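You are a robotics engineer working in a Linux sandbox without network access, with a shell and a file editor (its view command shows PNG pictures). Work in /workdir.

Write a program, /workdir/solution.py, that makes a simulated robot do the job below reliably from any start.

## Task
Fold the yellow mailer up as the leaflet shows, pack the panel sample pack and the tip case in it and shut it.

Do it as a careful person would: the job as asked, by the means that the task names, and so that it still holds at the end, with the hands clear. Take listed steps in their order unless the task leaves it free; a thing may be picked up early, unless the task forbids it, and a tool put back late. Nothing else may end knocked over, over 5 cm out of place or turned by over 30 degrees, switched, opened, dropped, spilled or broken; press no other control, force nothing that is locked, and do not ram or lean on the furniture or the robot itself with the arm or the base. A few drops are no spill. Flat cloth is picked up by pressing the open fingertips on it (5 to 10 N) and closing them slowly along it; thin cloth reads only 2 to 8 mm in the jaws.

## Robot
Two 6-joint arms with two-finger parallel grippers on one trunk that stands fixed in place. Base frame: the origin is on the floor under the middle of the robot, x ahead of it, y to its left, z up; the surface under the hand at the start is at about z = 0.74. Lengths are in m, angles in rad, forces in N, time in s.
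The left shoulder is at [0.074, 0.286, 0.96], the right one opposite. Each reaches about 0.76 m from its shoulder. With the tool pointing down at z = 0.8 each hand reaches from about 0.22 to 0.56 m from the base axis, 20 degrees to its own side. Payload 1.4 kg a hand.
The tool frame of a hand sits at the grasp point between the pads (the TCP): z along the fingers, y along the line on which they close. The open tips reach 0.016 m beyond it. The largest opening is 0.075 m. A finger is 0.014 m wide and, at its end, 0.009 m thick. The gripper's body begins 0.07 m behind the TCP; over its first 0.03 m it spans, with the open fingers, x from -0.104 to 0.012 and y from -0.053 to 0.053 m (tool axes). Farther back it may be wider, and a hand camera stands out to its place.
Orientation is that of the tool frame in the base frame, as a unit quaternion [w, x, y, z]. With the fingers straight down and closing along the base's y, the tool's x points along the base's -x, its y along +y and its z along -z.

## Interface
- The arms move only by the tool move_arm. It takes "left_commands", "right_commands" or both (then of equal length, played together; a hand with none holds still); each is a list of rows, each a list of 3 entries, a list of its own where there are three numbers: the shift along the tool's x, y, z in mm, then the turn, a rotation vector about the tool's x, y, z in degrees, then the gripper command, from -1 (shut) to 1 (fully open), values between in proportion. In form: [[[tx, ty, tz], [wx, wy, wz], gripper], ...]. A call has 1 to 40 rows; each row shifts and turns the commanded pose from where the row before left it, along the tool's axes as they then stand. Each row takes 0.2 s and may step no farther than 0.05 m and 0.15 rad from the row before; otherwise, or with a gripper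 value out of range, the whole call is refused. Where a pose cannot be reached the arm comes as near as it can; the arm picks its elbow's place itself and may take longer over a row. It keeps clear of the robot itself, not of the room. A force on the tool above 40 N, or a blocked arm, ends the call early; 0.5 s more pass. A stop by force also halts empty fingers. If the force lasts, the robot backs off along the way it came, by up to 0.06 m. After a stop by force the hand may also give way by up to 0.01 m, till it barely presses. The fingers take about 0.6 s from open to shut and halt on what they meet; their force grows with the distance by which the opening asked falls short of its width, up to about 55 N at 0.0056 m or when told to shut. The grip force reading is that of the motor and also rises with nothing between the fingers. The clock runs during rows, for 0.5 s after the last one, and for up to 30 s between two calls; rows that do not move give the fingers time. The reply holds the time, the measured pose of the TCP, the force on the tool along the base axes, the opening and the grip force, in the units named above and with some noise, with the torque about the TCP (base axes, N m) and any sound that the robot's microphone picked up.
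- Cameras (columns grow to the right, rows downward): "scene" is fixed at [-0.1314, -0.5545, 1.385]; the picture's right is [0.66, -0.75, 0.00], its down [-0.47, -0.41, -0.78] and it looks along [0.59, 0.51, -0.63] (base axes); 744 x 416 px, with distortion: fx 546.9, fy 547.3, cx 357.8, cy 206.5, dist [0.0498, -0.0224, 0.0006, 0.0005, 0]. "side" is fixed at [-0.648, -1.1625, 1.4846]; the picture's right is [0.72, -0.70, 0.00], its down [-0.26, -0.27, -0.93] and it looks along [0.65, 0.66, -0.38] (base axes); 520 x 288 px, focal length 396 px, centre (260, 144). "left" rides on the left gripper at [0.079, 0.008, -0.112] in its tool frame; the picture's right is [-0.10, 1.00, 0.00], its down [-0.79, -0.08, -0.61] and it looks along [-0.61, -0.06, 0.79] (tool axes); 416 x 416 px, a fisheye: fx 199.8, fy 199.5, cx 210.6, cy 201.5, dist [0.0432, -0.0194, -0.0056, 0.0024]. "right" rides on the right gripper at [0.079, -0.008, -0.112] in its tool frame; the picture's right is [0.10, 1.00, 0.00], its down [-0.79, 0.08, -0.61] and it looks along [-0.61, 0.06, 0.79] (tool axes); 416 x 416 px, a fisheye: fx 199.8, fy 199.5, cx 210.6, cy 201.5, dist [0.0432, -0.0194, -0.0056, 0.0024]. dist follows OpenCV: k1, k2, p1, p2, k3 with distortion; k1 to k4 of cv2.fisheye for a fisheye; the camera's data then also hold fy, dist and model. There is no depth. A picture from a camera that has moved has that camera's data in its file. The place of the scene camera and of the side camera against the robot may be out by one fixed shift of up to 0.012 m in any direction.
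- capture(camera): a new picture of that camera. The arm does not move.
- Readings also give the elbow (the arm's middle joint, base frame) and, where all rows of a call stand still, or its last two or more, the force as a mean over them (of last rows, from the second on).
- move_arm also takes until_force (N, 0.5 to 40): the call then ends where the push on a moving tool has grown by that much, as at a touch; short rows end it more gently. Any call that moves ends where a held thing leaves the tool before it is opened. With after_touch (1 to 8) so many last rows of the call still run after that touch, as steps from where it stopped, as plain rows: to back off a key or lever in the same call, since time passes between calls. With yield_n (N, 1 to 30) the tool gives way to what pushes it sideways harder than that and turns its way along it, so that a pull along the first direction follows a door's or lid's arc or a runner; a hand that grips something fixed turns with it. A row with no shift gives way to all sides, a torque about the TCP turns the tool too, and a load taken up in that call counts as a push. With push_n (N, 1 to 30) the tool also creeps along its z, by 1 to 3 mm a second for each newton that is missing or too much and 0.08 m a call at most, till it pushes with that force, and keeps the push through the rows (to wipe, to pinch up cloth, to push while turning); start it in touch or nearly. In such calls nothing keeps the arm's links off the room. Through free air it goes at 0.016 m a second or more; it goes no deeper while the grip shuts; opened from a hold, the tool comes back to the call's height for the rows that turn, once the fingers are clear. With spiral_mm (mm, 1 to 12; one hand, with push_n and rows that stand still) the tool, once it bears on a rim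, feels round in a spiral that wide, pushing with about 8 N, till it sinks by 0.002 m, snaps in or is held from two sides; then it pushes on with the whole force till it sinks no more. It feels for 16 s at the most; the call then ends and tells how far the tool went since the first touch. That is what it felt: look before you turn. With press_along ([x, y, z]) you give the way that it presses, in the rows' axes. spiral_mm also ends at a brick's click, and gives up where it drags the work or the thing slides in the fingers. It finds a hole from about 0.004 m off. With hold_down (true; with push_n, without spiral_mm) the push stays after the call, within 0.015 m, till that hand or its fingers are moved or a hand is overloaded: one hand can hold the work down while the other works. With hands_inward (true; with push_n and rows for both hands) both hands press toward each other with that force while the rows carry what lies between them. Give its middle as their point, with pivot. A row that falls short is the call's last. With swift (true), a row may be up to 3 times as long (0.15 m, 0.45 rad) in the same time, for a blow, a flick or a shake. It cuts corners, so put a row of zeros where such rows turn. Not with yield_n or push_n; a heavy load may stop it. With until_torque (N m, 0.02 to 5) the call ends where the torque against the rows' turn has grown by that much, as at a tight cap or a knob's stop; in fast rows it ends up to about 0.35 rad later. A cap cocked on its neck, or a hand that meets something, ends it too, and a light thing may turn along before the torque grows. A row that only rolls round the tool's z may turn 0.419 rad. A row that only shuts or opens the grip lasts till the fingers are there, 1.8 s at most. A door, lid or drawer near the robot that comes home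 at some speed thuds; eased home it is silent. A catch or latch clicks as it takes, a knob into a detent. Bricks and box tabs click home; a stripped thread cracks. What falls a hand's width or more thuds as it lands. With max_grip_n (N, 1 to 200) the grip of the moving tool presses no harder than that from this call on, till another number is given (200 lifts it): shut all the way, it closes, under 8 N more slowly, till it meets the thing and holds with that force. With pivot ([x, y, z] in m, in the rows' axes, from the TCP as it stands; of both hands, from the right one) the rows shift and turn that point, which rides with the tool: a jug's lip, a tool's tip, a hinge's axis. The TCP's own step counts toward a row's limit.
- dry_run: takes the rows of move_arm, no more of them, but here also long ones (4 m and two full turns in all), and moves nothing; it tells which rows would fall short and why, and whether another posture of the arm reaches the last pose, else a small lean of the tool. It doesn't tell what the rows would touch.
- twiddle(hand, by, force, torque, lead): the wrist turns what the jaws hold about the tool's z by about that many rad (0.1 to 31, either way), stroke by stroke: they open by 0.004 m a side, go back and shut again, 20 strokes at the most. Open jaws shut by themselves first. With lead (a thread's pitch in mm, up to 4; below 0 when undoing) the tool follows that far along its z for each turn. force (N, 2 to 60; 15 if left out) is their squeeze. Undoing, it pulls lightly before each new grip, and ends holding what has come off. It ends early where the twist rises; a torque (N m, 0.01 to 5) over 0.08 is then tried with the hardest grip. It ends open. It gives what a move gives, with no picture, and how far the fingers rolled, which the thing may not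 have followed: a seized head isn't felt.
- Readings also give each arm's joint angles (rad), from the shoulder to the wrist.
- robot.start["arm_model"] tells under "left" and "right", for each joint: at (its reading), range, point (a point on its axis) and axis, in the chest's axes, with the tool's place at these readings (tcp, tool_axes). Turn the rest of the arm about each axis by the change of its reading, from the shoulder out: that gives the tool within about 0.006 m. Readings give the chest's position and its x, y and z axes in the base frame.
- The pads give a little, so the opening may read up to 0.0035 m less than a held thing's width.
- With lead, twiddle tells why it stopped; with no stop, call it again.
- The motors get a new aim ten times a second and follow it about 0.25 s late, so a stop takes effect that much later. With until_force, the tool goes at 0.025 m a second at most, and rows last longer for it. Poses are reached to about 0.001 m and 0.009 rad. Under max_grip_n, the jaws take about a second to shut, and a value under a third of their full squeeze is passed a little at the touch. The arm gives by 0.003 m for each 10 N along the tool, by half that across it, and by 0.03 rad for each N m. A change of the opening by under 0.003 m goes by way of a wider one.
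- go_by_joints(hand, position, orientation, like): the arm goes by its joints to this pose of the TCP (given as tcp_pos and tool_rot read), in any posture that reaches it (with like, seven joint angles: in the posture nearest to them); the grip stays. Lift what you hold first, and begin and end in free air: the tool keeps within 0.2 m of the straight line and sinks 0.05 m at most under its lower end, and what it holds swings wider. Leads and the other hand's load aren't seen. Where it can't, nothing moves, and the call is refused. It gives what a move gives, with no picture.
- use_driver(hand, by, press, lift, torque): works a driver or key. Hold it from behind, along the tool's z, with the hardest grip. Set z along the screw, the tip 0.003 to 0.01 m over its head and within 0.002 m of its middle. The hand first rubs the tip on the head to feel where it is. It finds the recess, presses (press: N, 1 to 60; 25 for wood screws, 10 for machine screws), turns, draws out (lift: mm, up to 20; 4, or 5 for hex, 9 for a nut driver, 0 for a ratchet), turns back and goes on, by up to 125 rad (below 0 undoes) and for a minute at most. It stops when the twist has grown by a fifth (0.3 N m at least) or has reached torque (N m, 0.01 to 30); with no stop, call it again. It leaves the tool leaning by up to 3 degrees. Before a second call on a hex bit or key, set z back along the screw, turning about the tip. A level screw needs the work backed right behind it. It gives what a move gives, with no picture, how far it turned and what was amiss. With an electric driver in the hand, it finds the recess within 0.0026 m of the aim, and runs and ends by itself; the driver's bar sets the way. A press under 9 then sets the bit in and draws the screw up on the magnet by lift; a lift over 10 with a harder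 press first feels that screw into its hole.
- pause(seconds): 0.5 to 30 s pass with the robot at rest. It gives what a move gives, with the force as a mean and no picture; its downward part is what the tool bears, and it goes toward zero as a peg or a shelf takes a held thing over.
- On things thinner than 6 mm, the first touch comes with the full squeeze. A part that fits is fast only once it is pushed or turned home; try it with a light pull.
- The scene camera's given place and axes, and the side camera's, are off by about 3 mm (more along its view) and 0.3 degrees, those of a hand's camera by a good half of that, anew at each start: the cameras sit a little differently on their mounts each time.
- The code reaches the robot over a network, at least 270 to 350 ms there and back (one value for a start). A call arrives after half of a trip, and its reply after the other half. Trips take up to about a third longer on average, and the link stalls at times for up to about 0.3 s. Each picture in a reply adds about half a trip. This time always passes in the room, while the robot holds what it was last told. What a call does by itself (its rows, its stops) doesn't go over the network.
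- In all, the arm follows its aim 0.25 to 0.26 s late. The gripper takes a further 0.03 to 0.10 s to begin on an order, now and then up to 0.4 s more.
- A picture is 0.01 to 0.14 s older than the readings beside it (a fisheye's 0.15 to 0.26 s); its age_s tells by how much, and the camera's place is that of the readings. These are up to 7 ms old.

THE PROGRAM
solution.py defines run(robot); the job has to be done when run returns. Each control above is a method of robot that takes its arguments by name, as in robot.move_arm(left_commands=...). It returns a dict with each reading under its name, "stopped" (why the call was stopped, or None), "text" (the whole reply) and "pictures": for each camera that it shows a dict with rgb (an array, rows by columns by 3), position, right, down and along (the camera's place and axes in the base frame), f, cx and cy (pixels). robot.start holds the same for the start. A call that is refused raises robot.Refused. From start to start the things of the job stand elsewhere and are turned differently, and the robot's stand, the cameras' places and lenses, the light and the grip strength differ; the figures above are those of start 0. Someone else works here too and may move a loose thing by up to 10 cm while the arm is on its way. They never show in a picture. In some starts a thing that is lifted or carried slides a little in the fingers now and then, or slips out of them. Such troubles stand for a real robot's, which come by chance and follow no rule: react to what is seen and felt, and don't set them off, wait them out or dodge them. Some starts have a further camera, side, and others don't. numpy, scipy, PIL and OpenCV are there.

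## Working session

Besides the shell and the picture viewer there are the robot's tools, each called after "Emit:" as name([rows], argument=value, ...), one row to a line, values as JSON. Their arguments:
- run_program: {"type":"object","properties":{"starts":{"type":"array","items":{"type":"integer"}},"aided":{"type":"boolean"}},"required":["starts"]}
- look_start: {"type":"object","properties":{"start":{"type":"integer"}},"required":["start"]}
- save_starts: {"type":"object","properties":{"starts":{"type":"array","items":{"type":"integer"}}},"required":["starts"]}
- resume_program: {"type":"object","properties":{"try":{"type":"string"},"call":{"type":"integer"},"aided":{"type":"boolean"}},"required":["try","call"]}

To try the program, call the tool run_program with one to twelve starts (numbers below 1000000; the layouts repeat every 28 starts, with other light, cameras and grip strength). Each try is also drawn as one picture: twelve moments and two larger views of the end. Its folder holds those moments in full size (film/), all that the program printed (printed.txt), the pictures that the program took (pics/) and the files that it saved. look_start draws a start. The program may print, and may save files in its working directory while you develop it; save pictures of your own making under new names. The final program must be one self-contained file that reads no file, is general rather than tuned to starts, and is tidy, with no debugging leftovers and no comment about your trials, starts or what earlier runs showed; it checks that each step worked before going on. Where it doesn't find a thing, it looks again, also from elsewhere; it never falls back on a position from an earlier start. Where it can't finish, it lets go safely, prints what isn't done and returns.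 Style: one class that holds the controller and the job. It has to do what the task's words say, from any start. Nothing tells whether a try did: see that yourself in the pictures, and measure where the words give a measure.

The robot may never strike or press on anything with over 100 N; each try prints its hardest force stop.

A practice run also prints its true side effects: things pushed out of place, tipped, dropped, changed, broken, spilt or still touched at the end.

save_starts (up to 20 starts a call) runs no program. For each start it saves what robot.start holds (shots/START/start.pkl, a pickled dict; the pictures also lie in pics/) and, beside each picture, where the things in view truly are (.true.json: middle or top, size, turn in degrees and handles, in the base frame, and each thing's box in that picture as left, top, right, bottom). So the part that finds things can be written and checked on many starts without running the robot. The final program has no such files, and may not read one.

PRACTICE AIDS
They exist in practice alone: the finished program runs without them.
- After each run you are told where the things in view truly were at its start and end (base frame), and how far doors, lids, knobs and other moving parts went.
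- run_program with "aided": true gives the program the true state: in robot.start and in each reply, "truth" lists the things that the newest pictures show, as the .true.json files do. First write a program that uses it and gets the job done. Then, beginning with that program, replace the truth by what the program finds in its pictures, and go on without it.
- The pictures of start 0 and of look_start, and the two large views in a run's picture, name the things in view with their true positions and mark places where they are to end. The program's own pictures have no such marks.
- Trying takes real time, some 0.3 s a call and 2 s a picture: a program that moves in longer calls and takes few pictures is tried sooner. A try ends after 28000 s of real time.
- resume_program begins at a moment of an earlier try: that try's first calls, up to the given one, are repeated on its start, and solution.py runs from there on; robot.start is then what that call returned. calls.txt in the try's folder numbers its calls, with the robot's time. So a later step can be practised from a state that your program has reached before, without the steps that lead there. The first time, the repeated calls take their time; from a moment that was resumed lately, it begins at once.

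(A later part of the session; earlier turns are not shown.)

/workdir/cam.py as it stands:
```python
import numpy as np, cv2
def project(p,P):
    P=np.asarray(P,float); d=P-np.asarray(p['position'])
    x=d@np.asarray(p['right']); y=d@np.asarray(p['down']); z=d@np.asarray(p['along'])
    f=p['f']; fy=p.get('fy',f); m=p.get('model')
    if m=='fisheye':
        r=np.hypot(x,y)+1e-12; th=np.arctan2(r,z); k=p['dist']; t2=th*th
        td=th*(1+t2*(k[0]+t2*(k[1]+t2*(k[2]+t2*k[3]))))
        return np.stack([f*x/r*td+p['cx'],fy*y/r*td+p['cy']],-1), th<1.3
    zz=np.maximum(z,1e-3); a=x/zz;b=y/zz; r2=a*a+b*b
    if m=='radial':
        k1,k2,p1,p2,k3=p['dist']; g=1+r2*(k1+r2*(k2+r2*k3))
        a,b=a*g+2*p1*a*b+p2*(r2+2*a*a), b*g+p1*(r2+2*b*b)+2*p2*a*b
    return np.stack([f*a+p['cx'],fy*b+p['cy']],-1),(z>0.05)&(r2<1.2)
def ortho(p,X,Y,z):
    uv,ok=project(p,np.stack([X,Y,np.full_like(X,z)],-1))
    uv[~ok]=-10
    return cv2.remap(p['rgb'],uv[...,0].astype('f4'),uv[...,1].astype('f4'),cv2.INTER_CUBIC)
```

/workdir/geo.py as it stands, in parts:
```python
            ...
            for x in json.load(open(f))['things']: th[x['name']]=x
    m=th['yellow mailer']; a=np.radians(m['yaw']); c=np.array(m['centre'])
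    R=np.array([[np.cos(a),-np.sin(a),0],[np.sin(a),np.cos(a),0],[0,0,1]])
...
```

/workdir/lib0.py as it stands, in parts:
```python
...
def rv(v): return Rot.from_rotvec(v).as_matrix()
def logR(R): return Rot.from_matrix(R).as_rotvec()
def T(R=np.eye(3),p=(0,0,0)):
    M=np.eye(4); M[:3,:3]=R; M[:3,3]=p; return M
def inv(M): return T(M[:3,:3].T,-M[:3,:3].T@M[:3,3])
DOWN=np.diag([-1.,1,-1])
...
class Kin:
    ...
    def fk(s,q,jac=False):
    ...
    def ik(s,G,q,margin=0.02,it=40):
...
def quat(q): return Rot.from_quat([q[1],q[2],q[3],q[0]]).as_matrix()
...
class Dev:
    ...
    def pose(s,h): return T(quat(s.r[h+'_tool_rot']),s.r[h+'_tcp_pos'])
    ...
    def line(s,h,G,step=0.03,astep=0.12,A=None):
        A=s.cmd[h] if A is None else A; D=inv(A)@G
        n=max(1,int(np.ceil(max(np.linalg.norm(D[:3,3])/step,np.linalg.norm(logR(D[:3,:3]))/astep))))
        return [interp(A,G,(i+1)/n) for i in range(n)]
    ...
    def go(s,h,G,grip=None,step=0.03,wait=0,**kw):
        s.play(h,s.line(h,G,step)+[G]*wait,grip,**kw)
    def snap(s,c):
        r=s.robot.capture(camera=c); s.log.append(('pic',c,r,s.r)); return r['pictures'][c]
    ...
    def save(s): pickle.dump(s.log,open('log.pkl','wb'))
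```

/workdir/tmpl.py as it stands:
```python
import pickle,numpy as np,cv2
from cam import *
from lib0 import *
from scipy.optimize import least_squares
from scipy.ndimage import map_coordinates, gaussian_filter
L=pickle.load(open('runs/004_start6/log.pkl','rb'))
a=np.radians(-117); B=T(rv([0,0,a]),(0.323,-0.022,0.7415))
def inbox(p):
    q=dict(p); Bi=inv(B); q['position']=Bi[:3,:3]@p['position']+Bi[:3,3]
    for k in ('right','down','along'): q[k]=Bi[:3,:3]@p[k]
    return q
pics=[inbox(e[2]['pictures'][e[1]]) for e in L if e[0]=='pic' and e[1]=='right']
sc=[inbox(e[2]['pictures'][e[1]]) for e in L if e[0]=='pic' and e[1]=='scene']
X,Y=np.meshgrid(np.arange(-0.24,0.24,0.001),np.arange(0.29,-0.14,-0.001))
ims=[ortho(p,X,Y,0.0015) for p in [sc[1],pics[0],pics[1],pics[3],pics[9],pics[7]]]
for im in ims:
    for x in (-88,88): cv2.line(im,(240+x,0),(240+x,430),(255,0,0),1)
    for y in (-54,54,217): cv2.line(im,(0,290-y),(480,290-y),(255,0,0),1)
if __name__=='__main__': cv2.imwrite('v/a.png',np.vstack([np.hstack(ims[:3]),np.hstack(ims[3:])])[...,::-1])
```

View /workdir/v/a.png

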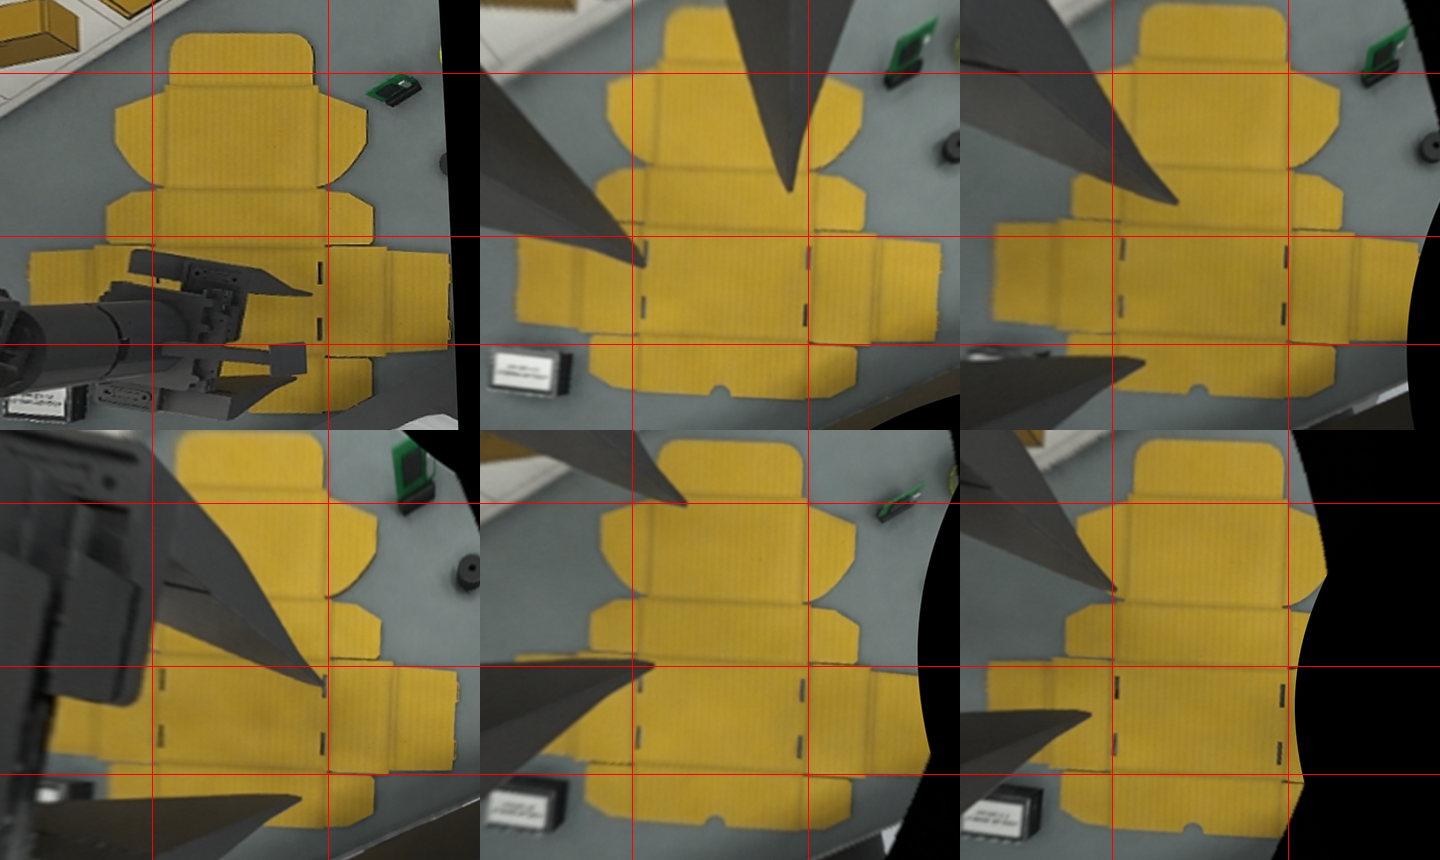

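```bash
cd /workdir; cat > tmpl2.py <<'E'
from tmpl import *
half=[(0,270),(55,270),(66,265),(72,253),(72,219),None,(80,210),(126,195),(126,168),(116,143),(100,124),(82,115),None,(88,113),(111,113),(133,100),(133,57),None,(136,54),(150,54),None,(156,50),(211,48),(211,-48),(156,-50),None,(150,-54),(136,-54),None,(133,-57),(133,-100),(111,-113),(12,-113),None,(79.5,36),(79.5,14),None,(83.5,14),(83.5,36),None,(79.5,-14),(79.5,-36),None,(83.5,-36),(83.5,-14)]
def samples(half,step=6):
    P=[];N=[]
    for a,b in zip(half[:-1],half[1:]):
        if a is None or b is None: continue
        a=np.array(a,float);b=np.array(b,float);l=np.linalg.norm(b-a);n=max(1,int(l/step));t=(b-a)/l
        for i in range(n):
            p=a+(b-a)*(i+.5)/n; nn=np.array([-t[1],t[0]])
            for s in (1,-1): P.append([s*p[0],p[1],1.5]);N.append([s*nn[0],nn[1],0])
    return np.array(P)/1000,np.array(N)
def yel(rgb):
    f=rgb.astype('f4'); return (f[...,0]+f[...,1])/2-f[...,2]
def moved(p,x):
    q=dict(p);R=rv(x[3:]); q['position']=p['position']+x[:3]
    for k in ('right','down','along'): q[k]=R@p[k]
    return q
def fit(p,P,N):
    y=gaussian_filter(yel(p['rgb']),0.6); x=np.zeros(6)
    for rad in (16,12,8,5,3,3):
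        q=moved(p,x); uv,ok=project(q,P); t=project(q,P+1e-4*np.c_[N[:,1],-N[:,0],N[:,2]])[0]-uv; n=np.c_[-t[:,1],t[:,0]]; n/=np.linalg.norm(n,axis=1)[:,None]
        n*=np.sign(((project(q,P+1e-4*N)[0]-uv)*n).sum(1))[:,None]
        s=np.arange(-rad,rad+.01,.25); S=uv[:,None]+s[None,:,None]*n[:,None]
        v=map_coordinates(y,[S[...,1],S[...,0]],order=1); g=v[:,:-4]-v[:,4:]; k=g.argmax(1); gm=g.max(1); d=s[k+2]
        ok&=(gm>15)&(np.hypot(uv[:,0]-208,uv[:,1]-208)<205)&(uv.min(1)>5)&(uv.max(1)<410)
        tg=uv+d[:,None]*n
        f=lambda x:np.r_[((project(moved(p,x),P[ok])[0]-tg[ok])*n[ok]).sum(1),x[:3]/0.02,x[3:]/0.1]
        r=least_squares(f,x,loss='cauchy',f_scale=max(.5,rad/5),x_scale=[.01]*3+[.05]*3); x=r.x
    return x,np.median(np.abs(r.fun)),ok.sum()
if __name__=='__main__':
    P,N=samples(half); X,Y=np.meshgrid(np.arange(0,0.225,0.00025),np.arange(0.28,-0.125,-0.00025))
    acc=0;W=0
    np.set_printoptions(suppress=True,precision=1)
    for p in pics:
        x,e,n=fit(p,P,N); print(B[:3,:3]@x[:3]*1000,B[:3,:3]@np.degrees(x[3:]),round(e,2),n)
        q=moved(p,x)
        for s in (1,-1):
            im=ortho(q,s*X,Y,0.0015).astype('f4'); uv,ok=project(q,np.stack([s*X,Y,X*0],-1))
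            dist=np.linalg.norm(np.stack([s*X,Y,X*0],-1)-q['position'],axis=-1)
            w=(ok&(np.hypot(uv[...,0]-208,uv[...,1]-208)<200)&(uv[...,1]>3)&(uv[...,1]<165+0*X))/dist**8
            acc=acc+im*w[...,None];W=W+w
    im=(acc/(W[...,None]+1e-9)).clip(0,255).astype('u1'); im=np.ascontiguousarray(np.rot90(im,-1))
    for y in range(-120,281,20):
        c=(y+125)*4; cv2.line(im,(c,0),(c,900),(0,0,255),1) if y%40==0 else None; cv2.putText(im,str(y),(c,10),0,.4,(255,255,255))
    for x in range(0,225,20):
        cv2.line(im,(0,x*4),(1620,x*4),(0,0,255),1) if x%40==0 else None; cv2.putText(im,str(x),(0,x*4),0,.4,(255,255,255))
    for p in P: cv2.circle(im,(int((p[1]*1000+125)*4),int(p[0]*4000)),1,(255,0,0),-1)
    cv2.imwrite('v/a.png',im[...,::-1])
E
python3 tmpl2.py
```

```text
[-1.6 -0.8 -0.3] [0.9 0.2 2.7] 0.46 221
[ 1.1  0.2 -2. ] [0.8 0.6 2.7] 0.26 201
[ 2.  -4.5  1.1] [1.6 1.  2.9] 0.37 133
[ 3.  -2.7 -2.4] [1.2 0.6 2.7] 0.45 165
[-1.5 -3.6  2.1] [ 1.3 -0.2  2.8] 0.28 137
[ 2.5 -0.9 -1.9] [1.3 0.2 2.6] 0.44 147
[-0.5 -3.4 -1.7] [1.  0.2 2.9] 0.46 161
[ 2.4 -4.5 -4.1] [1.2 0.6 2.7] 0.29 122
[-2.1 -2.1 -1.5] [ 1.3 -0.3  2.9] 0.45 171
[ 2.3 -1.4 -3.6] [1.4 0.3 2.7] 0.47 197
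[-1.  -4.6 -1.8] [0.9 0.4 2.9] 0.47 144
[ 2.2 -4.3 -5. ] [0.8 0.4 2.6] 0.27 112
[-1.2 -2.6 -3.3] [0.6 0.3 3. ] 0.48 155
[ 2.8 -2.6 -4.3] [0.7 0.8 2.6] 0.31 163
```

View /workdir/v/a.png

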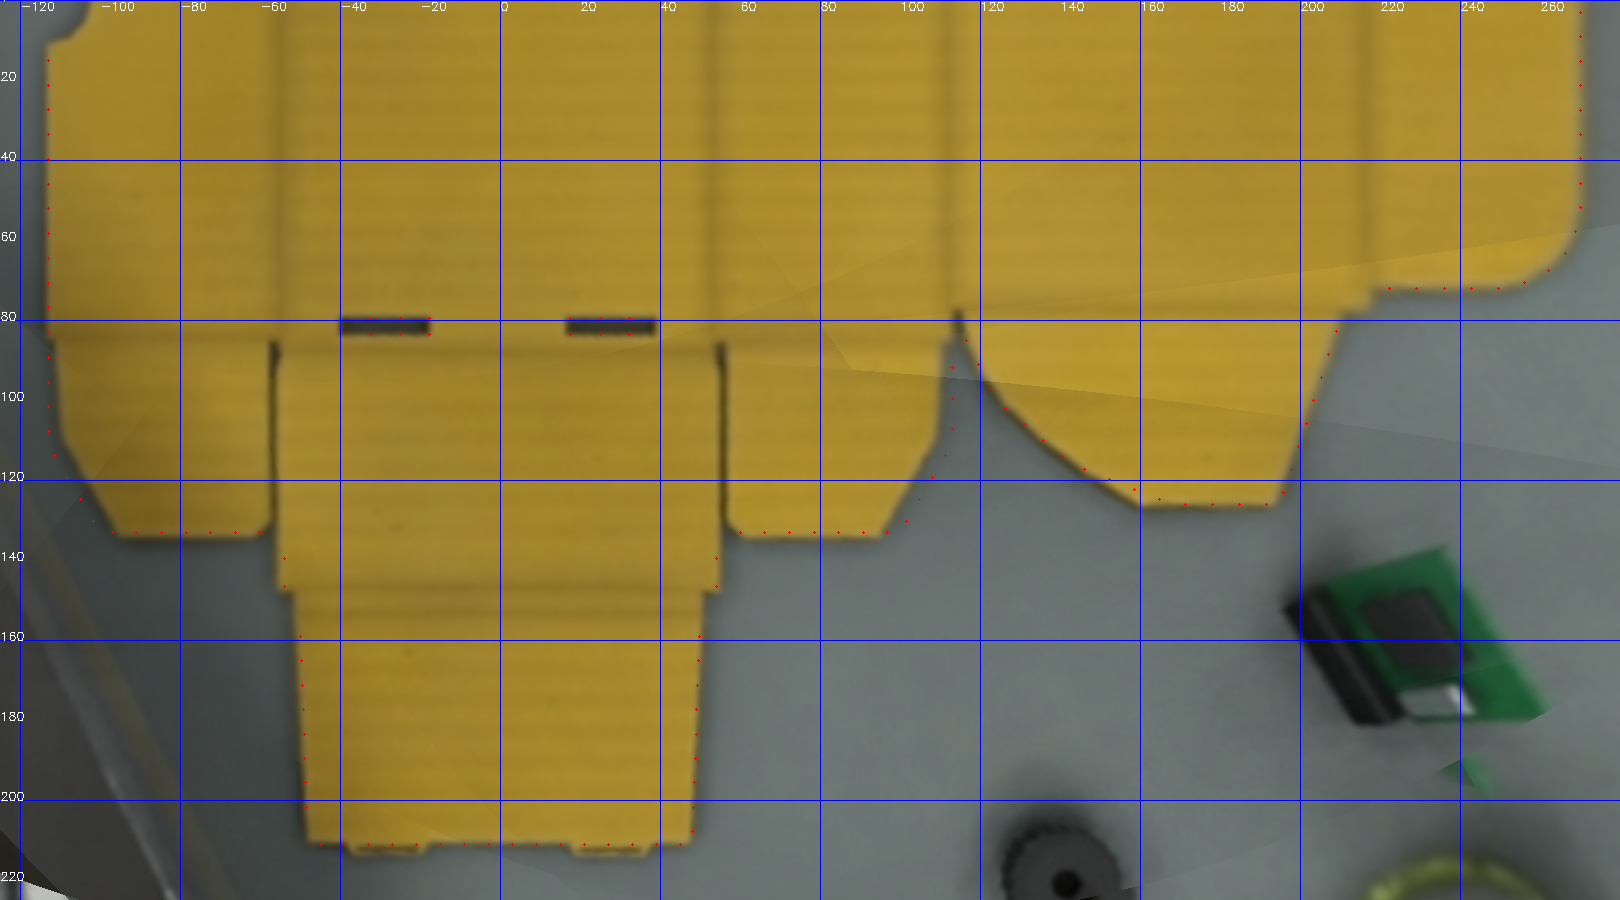

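```bash
cd /workdir; cat > flat.py <<'E'
import numpy as np
from scipy.optimize import least_squares
from scipy.ndimage import map_coordinates, gaussian_filter
from cam import project
from lib0 import *
half=[(0,271.2),(52,271.2),(60,269.7),(66.2,265.4),(70.5,259),(72,251),(72,220),None,(80,211),(126.3,194.5),(126.3,160),(115,143),(105,131),(95,122.5),None,(88,110.8),(110,109.5),(134,96.5),(134,60),None,(136,55.3),(147,55.3),None,(150,51),(211,48),(211,39),None,(211,16),(211,-16),None,(211,-39),(211,-48),(150,-51),None,(147,-55.3),(136,-55.3),None,(134,-60),(134,-96.5),(110,-109.5),(88,-110.8),None,(83,-112.4),(12,-112.4),None,
(79.3,39),(79.3,18),None,(83.7,18),(83.7,39),None,(79.3,-18),(79.3,-39),None,(83.7,-39),(83.7,-18)]
def samples(half,step=5):
    P=[];N=[]
    for a,b in zip(half[:-1],half[1:]):
        if a is None or b is None: continue
        a=np.array(a,float);b=np.array(b,float);l=np.linalg.norm(b-a);n=max(1,int(l/step));t=(b-a)/l
        for i in range(n):
            p=a+(b-a)*(i+.5)/n; nn=np.array([-t[1],t[0]])
            for s in (1,-1): P.append([s*p[0],p[1],1.]);N.append([s*nn[0],nn[1],0])
    return np.array(P)/1000,np.array(N)
FP,FN=samples(half)
def yel(rgb):
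    f=rgb.astype('f4'); return (f[...,0]+f[...,1])/2-f[...,2]
def camT(p):
    U,_,V=np.linalg.svd(np.c_[p['right'],p['down'],p['along']]); return T(U@V,p['position'])
def withT(p,M):
    q=dict(p); q['right'],q['down'],q['along'],q['position']=M[:3].T; return q
def nudge(M,x): return T(rv(x[3:])@M[:3,:3],M[:3,3]+x[:3])
def fitflat(p,B,P=FP,N=FN):
    "true camera pose given the mailer pose B"
    y=gaussian_filter(yel(p['rgb']),0.6); x=np.zeros(6); C=inv(B)@camT(p)
    for rad in (24,16,12,8,5,3,3):
        q=withT(p,nudge(C,x)); uv,ok=project(q,P); t=project(q,P+1e-4*np.c_[N[:,1],-N[:,0],N[:,2]])[0]-uv; n=np.c_[-t[:,1],t[:,0]]; n/=np.linalg.norm(n,axis=1)[:,None]
        n*=np.sign(((project(q,P+1e-4*N)[0]-uv)*n).sum(1))[:,None]
        s=np.arange(-rad,rad+.01,.25); S=uv[:,None]+s[None,:,None]*n[:,None]
        v=map_coordinates(y,[S[...,1],S[...,0]],order=1); g=v[:,:-4]-v[:,4:]; k=g.argmax(1); gm=g.max(1); d=s[k+2]
        ok&=(gm>12)&(np.hypot(uv[:,0]-208,uv[:,1]-208)<205)&(uv.min(1)>5)&(uv.max(1)<410)&(uv[:,1]<170+0.8*np.abs(uv[:,0]-208).clip(60,None)-48)
        tg=uv+d[:,None]*n
        f=lambda x:np.r_[((project(withT(p,nudge(C,x)),P[ok])[0]-tg[ok])*n[ok]).sum(1),x[:3]/0.005,x[3:]/0.05]
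        r=least_squares(f,x,loss='cauchy',f_scale=max(.5,rad/5),x_scale=[.01]*3+[.05]*3); x=r.x
    return B@nudge(C,x),np.median(np.abs(r.fun)),ok.sum()
E
cat > cal1.py <<'E'
from flat import *
np.set_printoptions(suppress=True,precision=1,linewidth=150)
L=pickle.load(open('runs/004_start6/log.pkl','rb'))
B=T(rv([0,0,np.radians(-117)]),(0.323,-0.022,0.7415)); kin=Kin(L[0][1]['arm_model']['right'])
D=[]
for e in L:
    if e[0]=='pic' and e[1]=='right':
        p=e[2]['pictures']['right']; r=e[3]; C,err,n=fitflat(p,B)
        M=T(quat(r['right_tool_rot']),r['right_tcp_pos']); q=np.array(r['right_joint angles'])[J]
        X=inv(M)@camT(p); Mt=C@inv(X); F=kin.fk(q)
        print(round(err,2),n,'cam in tool',X[:3,3]*1000,np.degrees(logR(X[:3,:3])),'fk-read',(F-M)[:3,3]*1000,'true-read',(Mt-M)[:3,3]*1000,np.degrees(logR(Mt[:3,:3]@M[:3,:3].T)),'dq',(kin.ik(Mt@inv(M)@F,q,0)[0]-q)*1000)
E
python3 cal1.py
```

```text
0.25 170 cam in tool [  78.8   -7.8 -112.2] [-30.7 -27.6  81.1] fk-read [0.3 0.6 0.2] true-read [-2.7  3.7 -0.6] [1.1 0.  2.8] dq [  9.9  -3.1   7.2 -15.8 -14.9 -38.8]
0.25 159 cam in tool [  79.8   -8.9 -111.2] [-30.5 -27.8  81.2] fk-read [ 0.3 -0.2  0. ] true-read [-3.1  3.5 -1.9] [0.8 0.5 2.7] dq [ 10.3  -0.8   8.1 -10.9 -16.6 -36.6]
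0.24 101 cam in tool [  79.4   -7.8 -113. ] [-30.5 -27.7  81. ] fk-read [-0.1  0.5  0.4] true-read [-0.4  2.5 -0.8] [1.4 1.2 2.8] dq [ -4.8  13.3 -10.2  -2.  -32.2 -53.6]
0.27 137 cam in tool [  79.7   -8.8 -112.8] [-30.6 -27.8  81.2] fk-read [0.6 0.1 0.3] true-read [-1.8  1.7 -1.8] [0.9 0.6 2.6] dq [  4.1  -0.8   8.9 -13.2 -18.9 -41.4]
0.23 99 cam in tool [  78.    -7.4 -111.2] [-30.6 -27.7  81.1] fk-read [ 0.6 -0.1  0.4] true-read [-2.1  2.5  2.9] [ 1.2 -0.6  2.8] dq [  7.4 -21.1  18.9 -16.3 -14.8 -41.9]
0.26 130 cam in tool [  81.1   -8.9 -113. ] [-30.5 -27.8  81. ] fk-read [ 0.2 -0.3  0.6] true-read [-0.9  3.5 -0.9] [1.1 0.1 2.5] dq [  6.1  -4.2   8.5 -11.8 -18.  -37.9]
0.23 117 cam in tool [  78.9   -9.4 -112.3] [-30.5 -27.6  81.2] fk-read [-1.1  0.3 -0.4] true-read [-1.7  2.4 -1.6] [1.2 0.2 2.9] dq [  3.3  -3.9  14.1 -20.1 -18.7 -48. ]
0.24 94 cam in tool [  78.8   -8.6 -111.8] [-30.6 -27.8  81.1] fk-read [ 0.6 -0.4 -0.7] true-read [-3.3 -0.1 -3.4] [1.3 0.  2.5] dq [  2.5 -36.6  79.8 -57.7 -16.9 -40.3]
0.24 150 cam in tool [  79.3   -6.8 -111.5] [-30.4 -27.8  81.1] fk-read [ 0.1  0.7 -0.7] true-read [-1.2  4.4 -0.3] [ 1.3 -0.1  2.9] dq [  7.4  -5.4   9.9 -16.8 -19.5 -43.2]
0.25 157 cam in tool [  78.3   -9.1 -111.9] [-30.6 -27.7  81.2] fk-read [ 1.3  0.7 -0.6] true-read [-1.   2.4 -2.3] [1.5 0.2 2.6] dq [  1.2 -12.3  27.1 -24.  -24.3 -44.9]
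0.24 104 cam in tool [  78.8   -7.3 -112.1] [-30.6 -27.7  81.1] fk-read [ 0.1  0.5 -0. ] true-read [-2.2  0.4 -2.6] [1.  0.2 3.1] dq [  2.9  -2.   15.6 -23.5 -13.9 -50.4]
0.24 71 cam in tool [  79.1   -8.6 -113.5] [-30.7 -27.6  81.2] fk-read [0.3 0.  0.2] true-read [-1.5 -0.8 -5.2] [0.7 0.4 2.6] dq [  1.4  -2.9  26.9 -29.4 -12.6 -43.6]
0.25 120 cam in tool [  79.9   -8.8 -112.5] [-30.6 -27.7  81.1] fk-read [-0.   0.3  0.7] true-read [-1.3  2.3 -1.3] [1.  0.7 2.8] dq [  0.7   7.3  -2.9 -10.6 -21.1 -47.2]
0.25 108 cam in tool [  79.8   -7.6 -112.5] [-30.5 -27.9  81.1] fk-read [ 0.5  0.1 -0.1] true-read [-1.2  0.9 -4.6] [0.4 0.8 2.6] dq [  2.3   9.1   5.9 -13.7 -15.8 -43.3]
```

```bash
cd /workdir; cat > dev.py <<'E'
import sys; sys.path.insert(0,'/workdir')
from flat import *
np.set_printoptions(suppress=True,precision=1,linewidth=200)
Z=np.array([0,0,1.])
SHORT={'front wall':'F','back wall':'B','lid':'lid','tuck flap':'tuck'}
for s_ in ('left','right'):
    for a_,b_ in {'front ear':'fe','back ear':'be','outer wall':'ow','wall top':'top','inner wall':'iw','lid wing':'wing'}.items(): SHORT[s_+' '+a_]=s_[0].upper()+b_
def tool(yaw,lean=(0,0)):
    "yaw in deg about z; lean: the wrist is displaced toward this direction by |lean| deg"
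    l=np.radians(np.array([lean[0],lean[1],0.]))
    return rv(np.cross(Z,l))@rv(Z*np.radians(yaw))@DOWN
class D2(Dev):
    def __init__(s,robot):
        super().__init__(robot); s.dp={h:np.zeros(3) for h in s.kin}; s.dR={h:np.eye(3) for h in s.kin}; s.ang={}; s.B=None; s.th={}; s.truth(robot.start)
    def truth(s,r):
        for t in r.get('truth',[]):
            s.th[t['name']]=t
            if t['name']=='yellow mailer': s.B=T(rv(Z*np.radians(t['yaw'])),(t['centre'][0],t['centre'][1],0.74)); s.tilt=t['tilt']
            elif 'now' in t: s.ang[SHORT[t['name'][14:]]]=t['now']
    def state(s,tag=''):
        s.truth(s.r); print(tag,'#%d'%s.ncall(),'box',s.B[:2,3]*1000,round(np.degrees(np.arctan2(s.B[1,0],s.B[0,0]))),'tilt',s.tilt,' '.join(f'{k}={v:.0f}' for k,v in s.ang.items() if abs(v)>=1))
    def ncall(s): return len(s.log)-1
    def sight(s,h,keep=True):
        p=s.snap(h); s.truth(s.log[-1][2]); C,e,n=fitflat(p,s.B@T(p=(0,0,0.0015)))
        M=s.kin[h].fk(s.q(h)); X=T((inv(s.pose(h))@camT(p))[:3,:3],(0.079,0.008 if h=='left' else -0.008,-0.112)); Mt=C@inv(X)
        if keep: s.dp[h]=Mt[:3,3]-M[:3,3]; s.dR[h]=Mt[:3,:3]@M[:3,:3].T
        print('sight',h[0],round(e,2),n,'tcp in box',(inv(s.B)@Mt)[:3,3]*1000,'dp',(Mt-M)[:3,3]*1000,np.degrees(logR(Mt[:3,:3]@M[:3,:3].T)))
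        return Mt
    def at(s,h,R,p,pt=(0,0,0.016)):
        "command pose that puts tool point pt at box-frame p (mm), R in box frame"
        G=s.B@T(R,np.array(p)/1000)@T(p=-np.array(pt))
        return T(s.dR[h].T@G[:3,:3],G[:3,3]-s.dp[h])
    def where(s,h,pt=(0,0,0.016)):
        M=s.kin[h].fk(s.q(h)); G=T(s.dR[h]@M[:3,:3],M[:3,3]+s.dp[h]); return (inv(s.B)@G@T(p=pt))[:3,3]*1000
    def rep(s,h,tag='',pt=(0,0,0.016)):
        s.state(f"{tag} {h[0]} tip {s.where(h,pt)} F {s.B[:3,:3].T@np.array(s.r[h+'_ft_force'])} w {s.r[h+'_gripper_width']}")
    def boxyaw(s): return np.degrees(np.arctan2(s.B[1,0],s.B[0,0]))
E
cat > solution.py <<'E'
import sys; sys.path.insert(0,'/workdir')
from dev import *
def run(robot):
    d=D2(robot); h='right'; y0=-d.boxyaw()
    d.go('left',T(DOWN,(0.3,0.3,0.97)),grip=-1)
    R=tool(y0+30); d.go(h,d.at(h,R,(40,20,40)),grip=-1,wait=2); d.sight(h)
    for lean in [(0,0),(30,0),(-30,0),(0,30),(0,-25)]:
        R=tool(y0+30)@rv(np.radians([lean[0],lean[1],0]))
        d.go(h,d.at(h,R,(40,20,25)),wait=2); d.sight(h)
        for z in (8,4,0,-4):
            d.go(h,d.at(h,R,(40,20,z)),step=0.008); d.rep(h,f'lean {lean} z {z}')
            if z in (0,-4): d.sight(h,False)
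        d.go(h,d.at(h,R,(40,20,25)))
    # hold with left
    d.go(h,d.at(h,tool(y0+27),(230,0,60)),grip=1)
    RL=tool(y0-30); d.go('left',d.at('left',RL,(-20,0,40)),wait=2); d.sight('left')
    d.go('left',d.at('left',RL,(-20,0,10))); d.go('left',d.at('left',RL,(-20,0,-6)),step=0.005); d.rep('left','hold')
    d.save()
E
```

```text
(no output)
```

Emit:
run_program(starts=[6], aided=true)

```text
start 6: the program ran to its end; ended at 67 s after 53 calls; force stops 0; side effects: sb box is still touched; picture: runs/005_start6/film.png
truly, at the start (base frame, m): yellow mailer middle [0.323, -0.022, 0.741], turned -117.0 degrees; panel sample pack middle [0.323, 0.189, 0.749], turned 59.0 degrees; yellow mailer inside top [0.327, -0.024, 0.743], turned -117.0 degrees; tip case middle [0.482, 0.252, 0.748], turned -38.0 degrees; yellow mailer right front ear middle [0.2, -0.081, 0.741], turned to -0.0 degrees (shut 90.0, open 0.0); yellow mailer front wall middle [0.249, 0.016, 0.741], turned to 0.0 degrees (shut 90.0, open 0.0); yellow mailer right outer wall middle [0.269, -0.127, 0.741], turned to -0.0 degrees (shut 90.0, open 0.0); yellow mailer right wall top middle [0.254, -0.156, 0.741], turned to 0.0 degrees (shut 90.0, open 0.0); yellow mailer left front ear middle [0.3, 0.112, 0.741], turned to -0.0 degrees (shut 90.0, open 0.0); yellow mailer right back ear middle [0.346, -0.156, 0.741], turned to 0.0 degrees (shut 90.0, open 0.0); yellow mailer back wall middle [0.397, -0.061, 0.741], turned to -0.0 degrees (shut 90.0, open 0.0); yellow mailer right inner wall middle [0.239, -0.185, 0.741], turned to 0.0 degrees (shut 90.0, open 0.0); yellow mailer left wall top middle [0.392, 0.112, 0.741], turned to 0.0 degrees (shut 90.0, open 0.0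); yellow mailer left inner wall middle [0.407, 0.141, 0.741], turned to 0.0 degrees (shut 90.0, open 0.0); yellow mailer left outer wall middle [0.377, 0.083, 0.741], turned to -0.0 degrees (shut 90.0, open 0.0); yellow mailer left back ear middle [0.446, 0.037, 0.741], turned to 0.0 degrees (shut 90.0, open 0.0)
truly, at the end (base frame, m): yellow mailer middle [0.323, -0.022, 0.741], turned -117.0 degrees; panel sample pack middle [0.323, 0.189, 0.749], turned 59.0 degrees; yellow mailer inside top [0.327, -0.024, 0.743], turned -117.0 degrees; tip case middle [0.482, 0.252, 0.748], turned -38.0 degrees; yellow mailer right inner wall middle [0.239, -0.185, 0.742], turned to -0.0 degrees (shut 90.0, open 0.0); yellow mailer front wall middle [0.249, 0.016, 0.741], turned to 0.0 degrees (shut 90.0, open 0.0); yellow mailer back wall middle [0.397, -0.06, 0.741], turned to 0.0 degrees (shut 90.0, open 0.0); yellow mailer left outer wall middle [0.377, 0.083, 0.741], turned to 0.0 degrees (shut 90.0, open 0.0); yellow mailer right wall top middle [0.254, -0.156, 0.742], turned to -0.0 degrees (shut 90.0, open 0.0); brake disc middle [0.245, -0.315, 0.744], turned -90.0 degrees; yellow mailer left front ear middle [0.3, 0.112, 0.741], turned to 0.0 degrees (shut 90.0, open 0.0); yellow mailer left back ear middle [0.446, 0.037, 0.742], turned to 0.0 degrees (shut 90.0, open 0.0); yellow mailer right outer wall middle [0.269, -0.127, 0.742], turned to 0.0 degrees (shut 90.0, open 0.0); yellow mailer left wall top middle [0.392, 0.112, 0.741], turned to -0.0 degrees (shut 90.0, open 0.0); brake nut middle [0.345, -0.28, 0.747], turned -90.0 degrees; yellow mailer right front ear middle [0.2, -0.081, 0.742], turned to 0.0 degrees (shut 90.0, open 0.0)
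truly, parts that move: yellow mailer right front ear turns from 90 (shut) to 0 (open) degrees: -0 at the start, -0 to -0 on the way, 0 at the end; yellow mailer front wall turns from 90 (shut) to 0 (open) degrees: 0 at the start, 0 to 0 on the way, 0 at the end; yellow mailer right outer wall turns from 90 (shut) to 0 (open) degrees: -0 at the start, -0 to -0 on the way, 0 at the end; yellow mailer right wall top turns from 90 (shut) to 0 (open) degrees: 0 at the start, 0 to 0 on the way, 0 at the end; yellow mailer left front ear turns from 90 (shut) to 0 (open) degrees: -0 at the start, -0 to -0 on the way, 0 at the end; yellow mailer right back ear turns from 90 (shut) to 0 (open) degrees: 0 at the start, 0 to 0 on the way, 0 at the end; yellow mailer back wall turns from 90 (shut) to 0 (open) degrees: -0 at the start, -0 to -0 on the way, 0 at the end; yellow mailer right inner wall turns from 90 (shut) to 0 (open) degrees: 0 at the start, 0 to 0 on the way, 0 at the end
20.1  4.9] F [1.1 0.7 3.6] w 0.0 #16 box [323. -22.] -117 tilt 0 
lean (30, 0) z 0 r tip [40.1 20.4  3.4] F [ 2.4 -0.5  5.7] w 0.0 #17 box [323. -22.] -117 tilt 0 
sight r 0.23 93 tcp in box [35.2 13.5 18.3] dp [-1.9  0.6 -5.5] [0.6 1.4 2.2]
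lean (30, 0) z -4 r tip [39.9 21.4  2.4] F [-0.9 -2.6 11. ] w 0.0 #19 box [323. -22.] -117 tilt 0 
sight r 0.23 92 tcp in box [35.3 13.7 17.9] dp [-2.6  0.7 -4.9] [0.5 1.4 2.1]
sight r 0.27 96 tcp in box [44.2 28.9 47. ] dp [-0.7  0.8  1.5] [ 1.9 -1.9  2.6]
lean (-30, 0) z 8 r tip [39.7 21.2  8.2] F [ 2.8 -1.9  5. ] w 0.0 #24 box [323. -22.] -117 tilt 0 
lean (-30, 0) z 4 r tip [39.7 19.6  6.7] F [3.3 0.7 8.8] w 0.0 #25 box [323. -22.] -117 tilt 0 
lean (-30, 0) z 0 r tip [39.1 20.3  6.5] F [ 3.3  1.5 12.5] w 0.0 #26 box [323. -22.] -117 tilt 0 
sight r 0.24 87 tcp in box [44.1 28.6 21.5] dp [ 0.3 -0.3  2.7] [ 2.2 -1.8  2.2]
lean (-30, 0) z -4 r tip [39.6 19.4  5.4] F [ 3.6  5.1 18.3] w 0.0 #28 box [323. -22.] -117 tilt 0 
sight r 0.22 86 tcp in box [43.7 28.5 21.4] dp [1.4 0.1 3.8] [ 2.6 -1.9  2. ]
sight r 0.25 148 tcp in box [33.1 25.  33. ] dp [ 0.4  2.2 -3.2] [2.8 0.2 1.4]
lean (0, 30) z 8 r tip [42.3 19.   8.7] F [-7.   5.3  1.6] w 0.0 #33 box [323. -22.] -117 tilt 0 
lean (0, 30) z 4 r tip [43.2 18.5  7.4] F [ 5.1 -2.1  5.2] w 0.0 #34 box [323. -22.] -117 tilt 0 
lean (0, 30) z 0 r tip [42.9 18.7  7.2] F [ 2.5 -0.1  8.4] w 0.0 #35 box [323. -22.] -117 tilt 0 
sight r 0.25 146 tcp in box [37.1 24.2 22.4] dp [ 1.   1.7 -2.1] [2.5 0.  1.6]
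lean (0, 30) z -4 r tip [42.8 18.   6.7] F [ 0.9  1.  11.7] w 0.0 #37 box [323. -22.] -117 tilt 0 
sight r 0.26 146 tcp in box [36.8 24.1 22.3] dp [ 1.6  1.6 -1.6] [ 2.6 -0.   1.2]
sight r 0.25 120 tcp in box [51.6 13.8 38.6] dp [-2.1 -0.6 -2.2] [-0.1 -0.3  3.3]
lean (0, -25) z 8 r tip [41.9 19.7  7.1] F [-1.5 -0.4  0.6] w 0.0 #42 box [323. -22.] -117 tilt 0 
lean (0, -25) z 4 r tip [41.6 20.   4.5] F [ 3.3 -0.8  7.7] w 0.0 #43 box [323. -22.] -117 tilt 0 
lean (0, -25) z 0 r tip [41.6 19.7  3.2] F [ 8.8 -3.2 23.8] w 0.0 #44 box [323. -22.] -117 tilt 0 
sight r 0.24 113 tcp in box [46.9 15.3 20. ] dp [-2.3  0.6  0.3] [ 0.  -0.8  3.6]
lean (0, -25) z -4 r tip [43.5 18.2 -0.4] F [12.  -4.6 32. ] w 0.0 #46 box [323. -22.] -117 tilt 0 
sight r 0.25 113 tcp in box [46.9 15.  19.7] dp [-0.4  1.7  3.6] [ 0.4 -1.2  3.6]
sight l 0.25 149 tcp in box [-25.3  -2.4  55.5] dp [ 2.2  6.6 -1.9] [0.5 0.9 1.2]
hold l tip [-18.8  -1.5   2.3] F [ 1.8  4.2 12.6] w 0.0 #53 box [323. -22.] -117 tilt 0
```

```bash
cd /workdir; cat runs/005*/printed.txt | cut -c1-120
```

```text
sight r 0.24 123 tcp in box [38.6 16.5 55.4] dp [-2.5  2.  -1.1] [1.5 0.  2.8]
sight r 0.25 117 tcp in box [39.8 18.1 39.9] dp [-3.2  2.3 -1.9] [1.4 0.2 3.1]
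lean (0, 0) z 8 r tip [39.2 19.1  8.5] F [-0.  -0.8  0.9] w 0.0 #6 box [323. -22.] -117 tilt 0 
lean (0, 0) z 4 r tip [39.6 18.9  4.3] F [-0.2 -0.4  1.4] w 0.0 #7 box [323. -22.] -117 tilt 0 
lean (0, 0) z 0 r tip [39.9 19.5  2.5] F [ 1.5 -1.5  6. ] w 0.0 #8 box [323. -22.] -117 tilt 0 
sight r 0.25 107 tcp in box [40.1 19.9 19.2] dp [-3.   1.9 -1.2] [1.4 0.3 3. ]
lean (0, 0) z -4 r tip [40.4 19.4  1.6] F [ 2.3 -2.2 12.4] w 0.0 #10 box [323. -22.] -117 tilt 0 
sight r 0.24 106 tcp in box [40.7 19.9 18.7] dp [-3.   1.7 -0.8] [1.2 0.3 3. ]
sight r 0.25 103 tcp in box [35.9 15.  33.7] dp [-2.   0.1 -6.6] [0.4 1.5 2. ]
lean (30, 0) z 8 r tip [39.7 20.   7.3] F [-1.7 -0.1  0.1] w 0.0 #15 box [323. -22.] -117 tilt 0 
lean (30, 0) z 4 r tip [39.3 20.1  4.9] F [1.1 0.7 3.6] w 0.0 #16 box [323. -22.] -117 tilt 0 
lean (30, 0) z 0 r tip [40.1 20.4  3.4] F [ 2.4 -0.5  5.7] w 0.0 #17 box [323. -22.] -117 tilt 0 
sight r 0.23 93 tcp in box [35.2 13.5 18.3] dp [-1.9  0.6 -5.5] [0.6 1.4 2.2]
lean (30, 0) z -4 r tip [39.9 21.4  2.4] F [-0.9 -2.6 11. ] w 0.0 #19 box [323. -22.] -117 tilt 0 
sight r 0.23 92 tcp in box [35.3 13.7 17.9] dp [-2.6  0.7 -4.9] [0.5 1.4 2.1]
sight r 0.27 96 tcp in box [44.2 28.9 47. ] dp [-0.7  0.8  1.5] [ 1.9 -1.9  2.6]
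lean (-30, 0) z 8 r tip [39.7 21.2  8.2] F [ 2.8 -1.9  5. ] w 0.0 #24 box [323. -22.] -117 tilt 0 
lean (-30, 0) z 4 r tip [39.7 19.6  6.7] F [3.3 0.7 8.8] w 0.0 #25 box [323. -22.] -117 tilt 0 
lean (-30, 0) z 0 r tip [39.1 20.3  6.5] F [ 3.3  1.5 12.5] w 0.0 #26 box [323. -22.] -117 tilt 0 
sight r 0.24 87 tcp in box [44.1 28.6 21.5] dp [ 0.3 -0.3  2.7] [ 2.2 -1.8  2.2]
lean (-30, 0) z -4 r tip [39.6 19.4  5.4] F [ 3.6  5.1 18.3] w 0.0 #28 box [323. -22.] -117 tilt 0 
sight r 0.22 86 tcp in box [43.7 28.5 21.4] dp [1.4 0.1 3.8] [ 2.6 -1.9  2. ]
sight r 0.25 148 tcp in box [33.1 25.  33. ] dp [ 0.4  2.2 -3.2] [2.8 0.2 1.4]
lean (0, 30) z 8 r tip [42.3 19.   8.7] F [-7.   5.3  1.6] w 0.0 #33 box [323. -22.] -117 tilt 0 
lean (0, 30) z 4 r tip [43.2 18.5  7.4] F [ 5.1 -2.1  5.2] w 0.0 #34 box [323. -22.] -117 tilt 0 
lean (0, 30) z 0 r tip [42.9 18.7  7.2] F [ 2.5 -0.1  8.4] w 0.0 #35 box [323. -22.] -117 tilt 0 
sight r 0.25 146 tcp in box [37.1 24.2 22.4] dp [ 1.   1.7 -2.1] [2.5 0.  1.6]
lean (0, 30) z -4 r tip [42.8 18.   6.7] F [ 0.9  1.  11.7] w 0.0 #37 box [323. -22.] -117 tilt 0 
sight r 0.26 146 tcp in box [36.8 24.1 22.3] dp [ 1.6  1.6 -1.6] [ 2.6 -0.   1.2]
sight r 0.25 120 tcp in box [51.6 13.8 38.6] dp [-2.1 -0.6 -2.2] [-0.1 -0.3  3.3]
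lean (0, -25) z 8 r tip [41.9 19.7  7.1] F [-1.5 -0.4  0.6] w 0.0 #42 box [323. -22.] -117 tilt 0 
lean (0, -25) z 4 r tip [41.6 20.   4.5] F [ 3.3 -0.8  7.7] w 0.0 #43 box [323. -22.] -117 tilt 0 
lean (0, -25) z 0 r tip [41.6 19.7  3.2] F [ 8.8 -3.2 23.8] w 0.0 #44 box [323. -22.] -117 tilt 0 
sight r 0.24 113 tcp in box [46.9 15.3 20. ] dp [-2.3  0.6  0.3] [ 0.  -0.8  3.6]
lean (0, -25) z -4 r tip [43.5 18.2 -0.4] F [12.  -4.6 32. ] w 0.0 #46 box [323. -22.] -117 tilt 0 
sight r 0.25 113 tcp in box [46.9 15.  19.7] dp [-0.4  1.7  3.6] [ 0.4 -1.2  3.6]
sight l 0.25 149 tcp in box [-25.3  -2.4  55.5] dp [ 2.2  6.6 -1.9] [0.5 0.9 1.2]
hold l tip [-18.8  -1.5   2.3] F [ 1.8  4.2 12.6] w 0.0 #53 box [323. -22.] -117 tilt 0 
```

```bash
cd /workdir; cat >> dev.py <<'E'
import glob,copy
class D3(D2):
    def __init__(s,robot,run=None,call=None):
        s.n0=0
        if run is None: super().__init__(robot); s.keep(); return
        S=pickle.load(open(glob.glob(f'/workdir/runs/{run}*/state.pkl')[0],'rb'))
        s.robot=robot; s.r=robot.start; s.log=[('start',dict(robot.start))]; s.n0=call
        s.__dict__.update(copy.deepcopy(S[call])); s.states=S; s.truth(robot.start)
        if 't' not in s.r: s.r=s.last
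    def keep(s):
        if not hasattr(s,'states'): s.states={}
        s.last={k:v for k,v in s.r.items() if k!='pictures'}
        s.states[s.ncall()]=copy.deepcopy({k:getattr(s,k) for k in ('kin','cmd','grip','dp','dR','ang','B','th','tilt','last')})
    def ncall(s): return len(s.log)-1+s.n0
    def play(s,*a,**k): super().play(*a,**k); s.truth(s.r); s.keep()
    def sight(s,*a,**k): M=super().sight(*a,**k); s.keep(); return M
    def snap(s,c): p=super().snap(c); s.truth(s.log[-1][2]); s.keep(); return p
    def save(s): super().save(); pickle.dump(s.states,open('state.pkl','wb'))
E
cat > solution.py <<'E'
import sys; sys.path.insert(0,'/workdir')
from dev import *
def run(robot):
  d=D3(robot); h='right'; y0=-d.boxyaw()
  try:
    d.go(h,d.at(h,tool(y0+27),(230,0,80)),grip=1)
    RL=tool(y0-30); d.go('left',d.at('left',RL,(-20,0,40)),grip=-1,wait=2); d.sight('left')
    d.go('left',d.at('left',RL,(-20,0,10))); d.go('left',d.at('left',RL,(-20,0,-5)),step=0.005); d.rep('left','hold')
    # tool y along -box x  when yaw=90
    for name,R,grip,pt in [('pad',tool(90,(6,0)),1,(0,-0.0375,0.016)),('back',tool(90,(0,0)),-1,(0,0.007,0.016)),('back30',tool(90,(30,0)),-1,(0,0.007,0.016))]:
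        d.go(h,d.at(h,R,(222,0,25),pt),grip=grip,wait=3); d.sight(h)
        dz=0 if name!='back30' else 6
        d.go(h,d.at(h,R,(220,0,6+dz),pt)); d.go(h,d.at(h,R,(220,0,-1+dz),pt),step=0.004); d.rep(h,name+' down',pt)
        d.go(h,d.at(h,R,(207,0,-1+dz),pt),step=0.004); d.rep(h,name+' in',pt)
        for z in (4,10,20):
            d.go(h,d.at(h,R,(207-z*z/250,0,z+dz),pt),step=0.003); d.rep(h,name+' up',pt)
        d.snap(h); d.snap('scene'); d.state()
        d.go(h,d.at(h,R,(230,0,25),pt)); d.state('released')
  finally: d.save()
E
```

```text
(no output)
```

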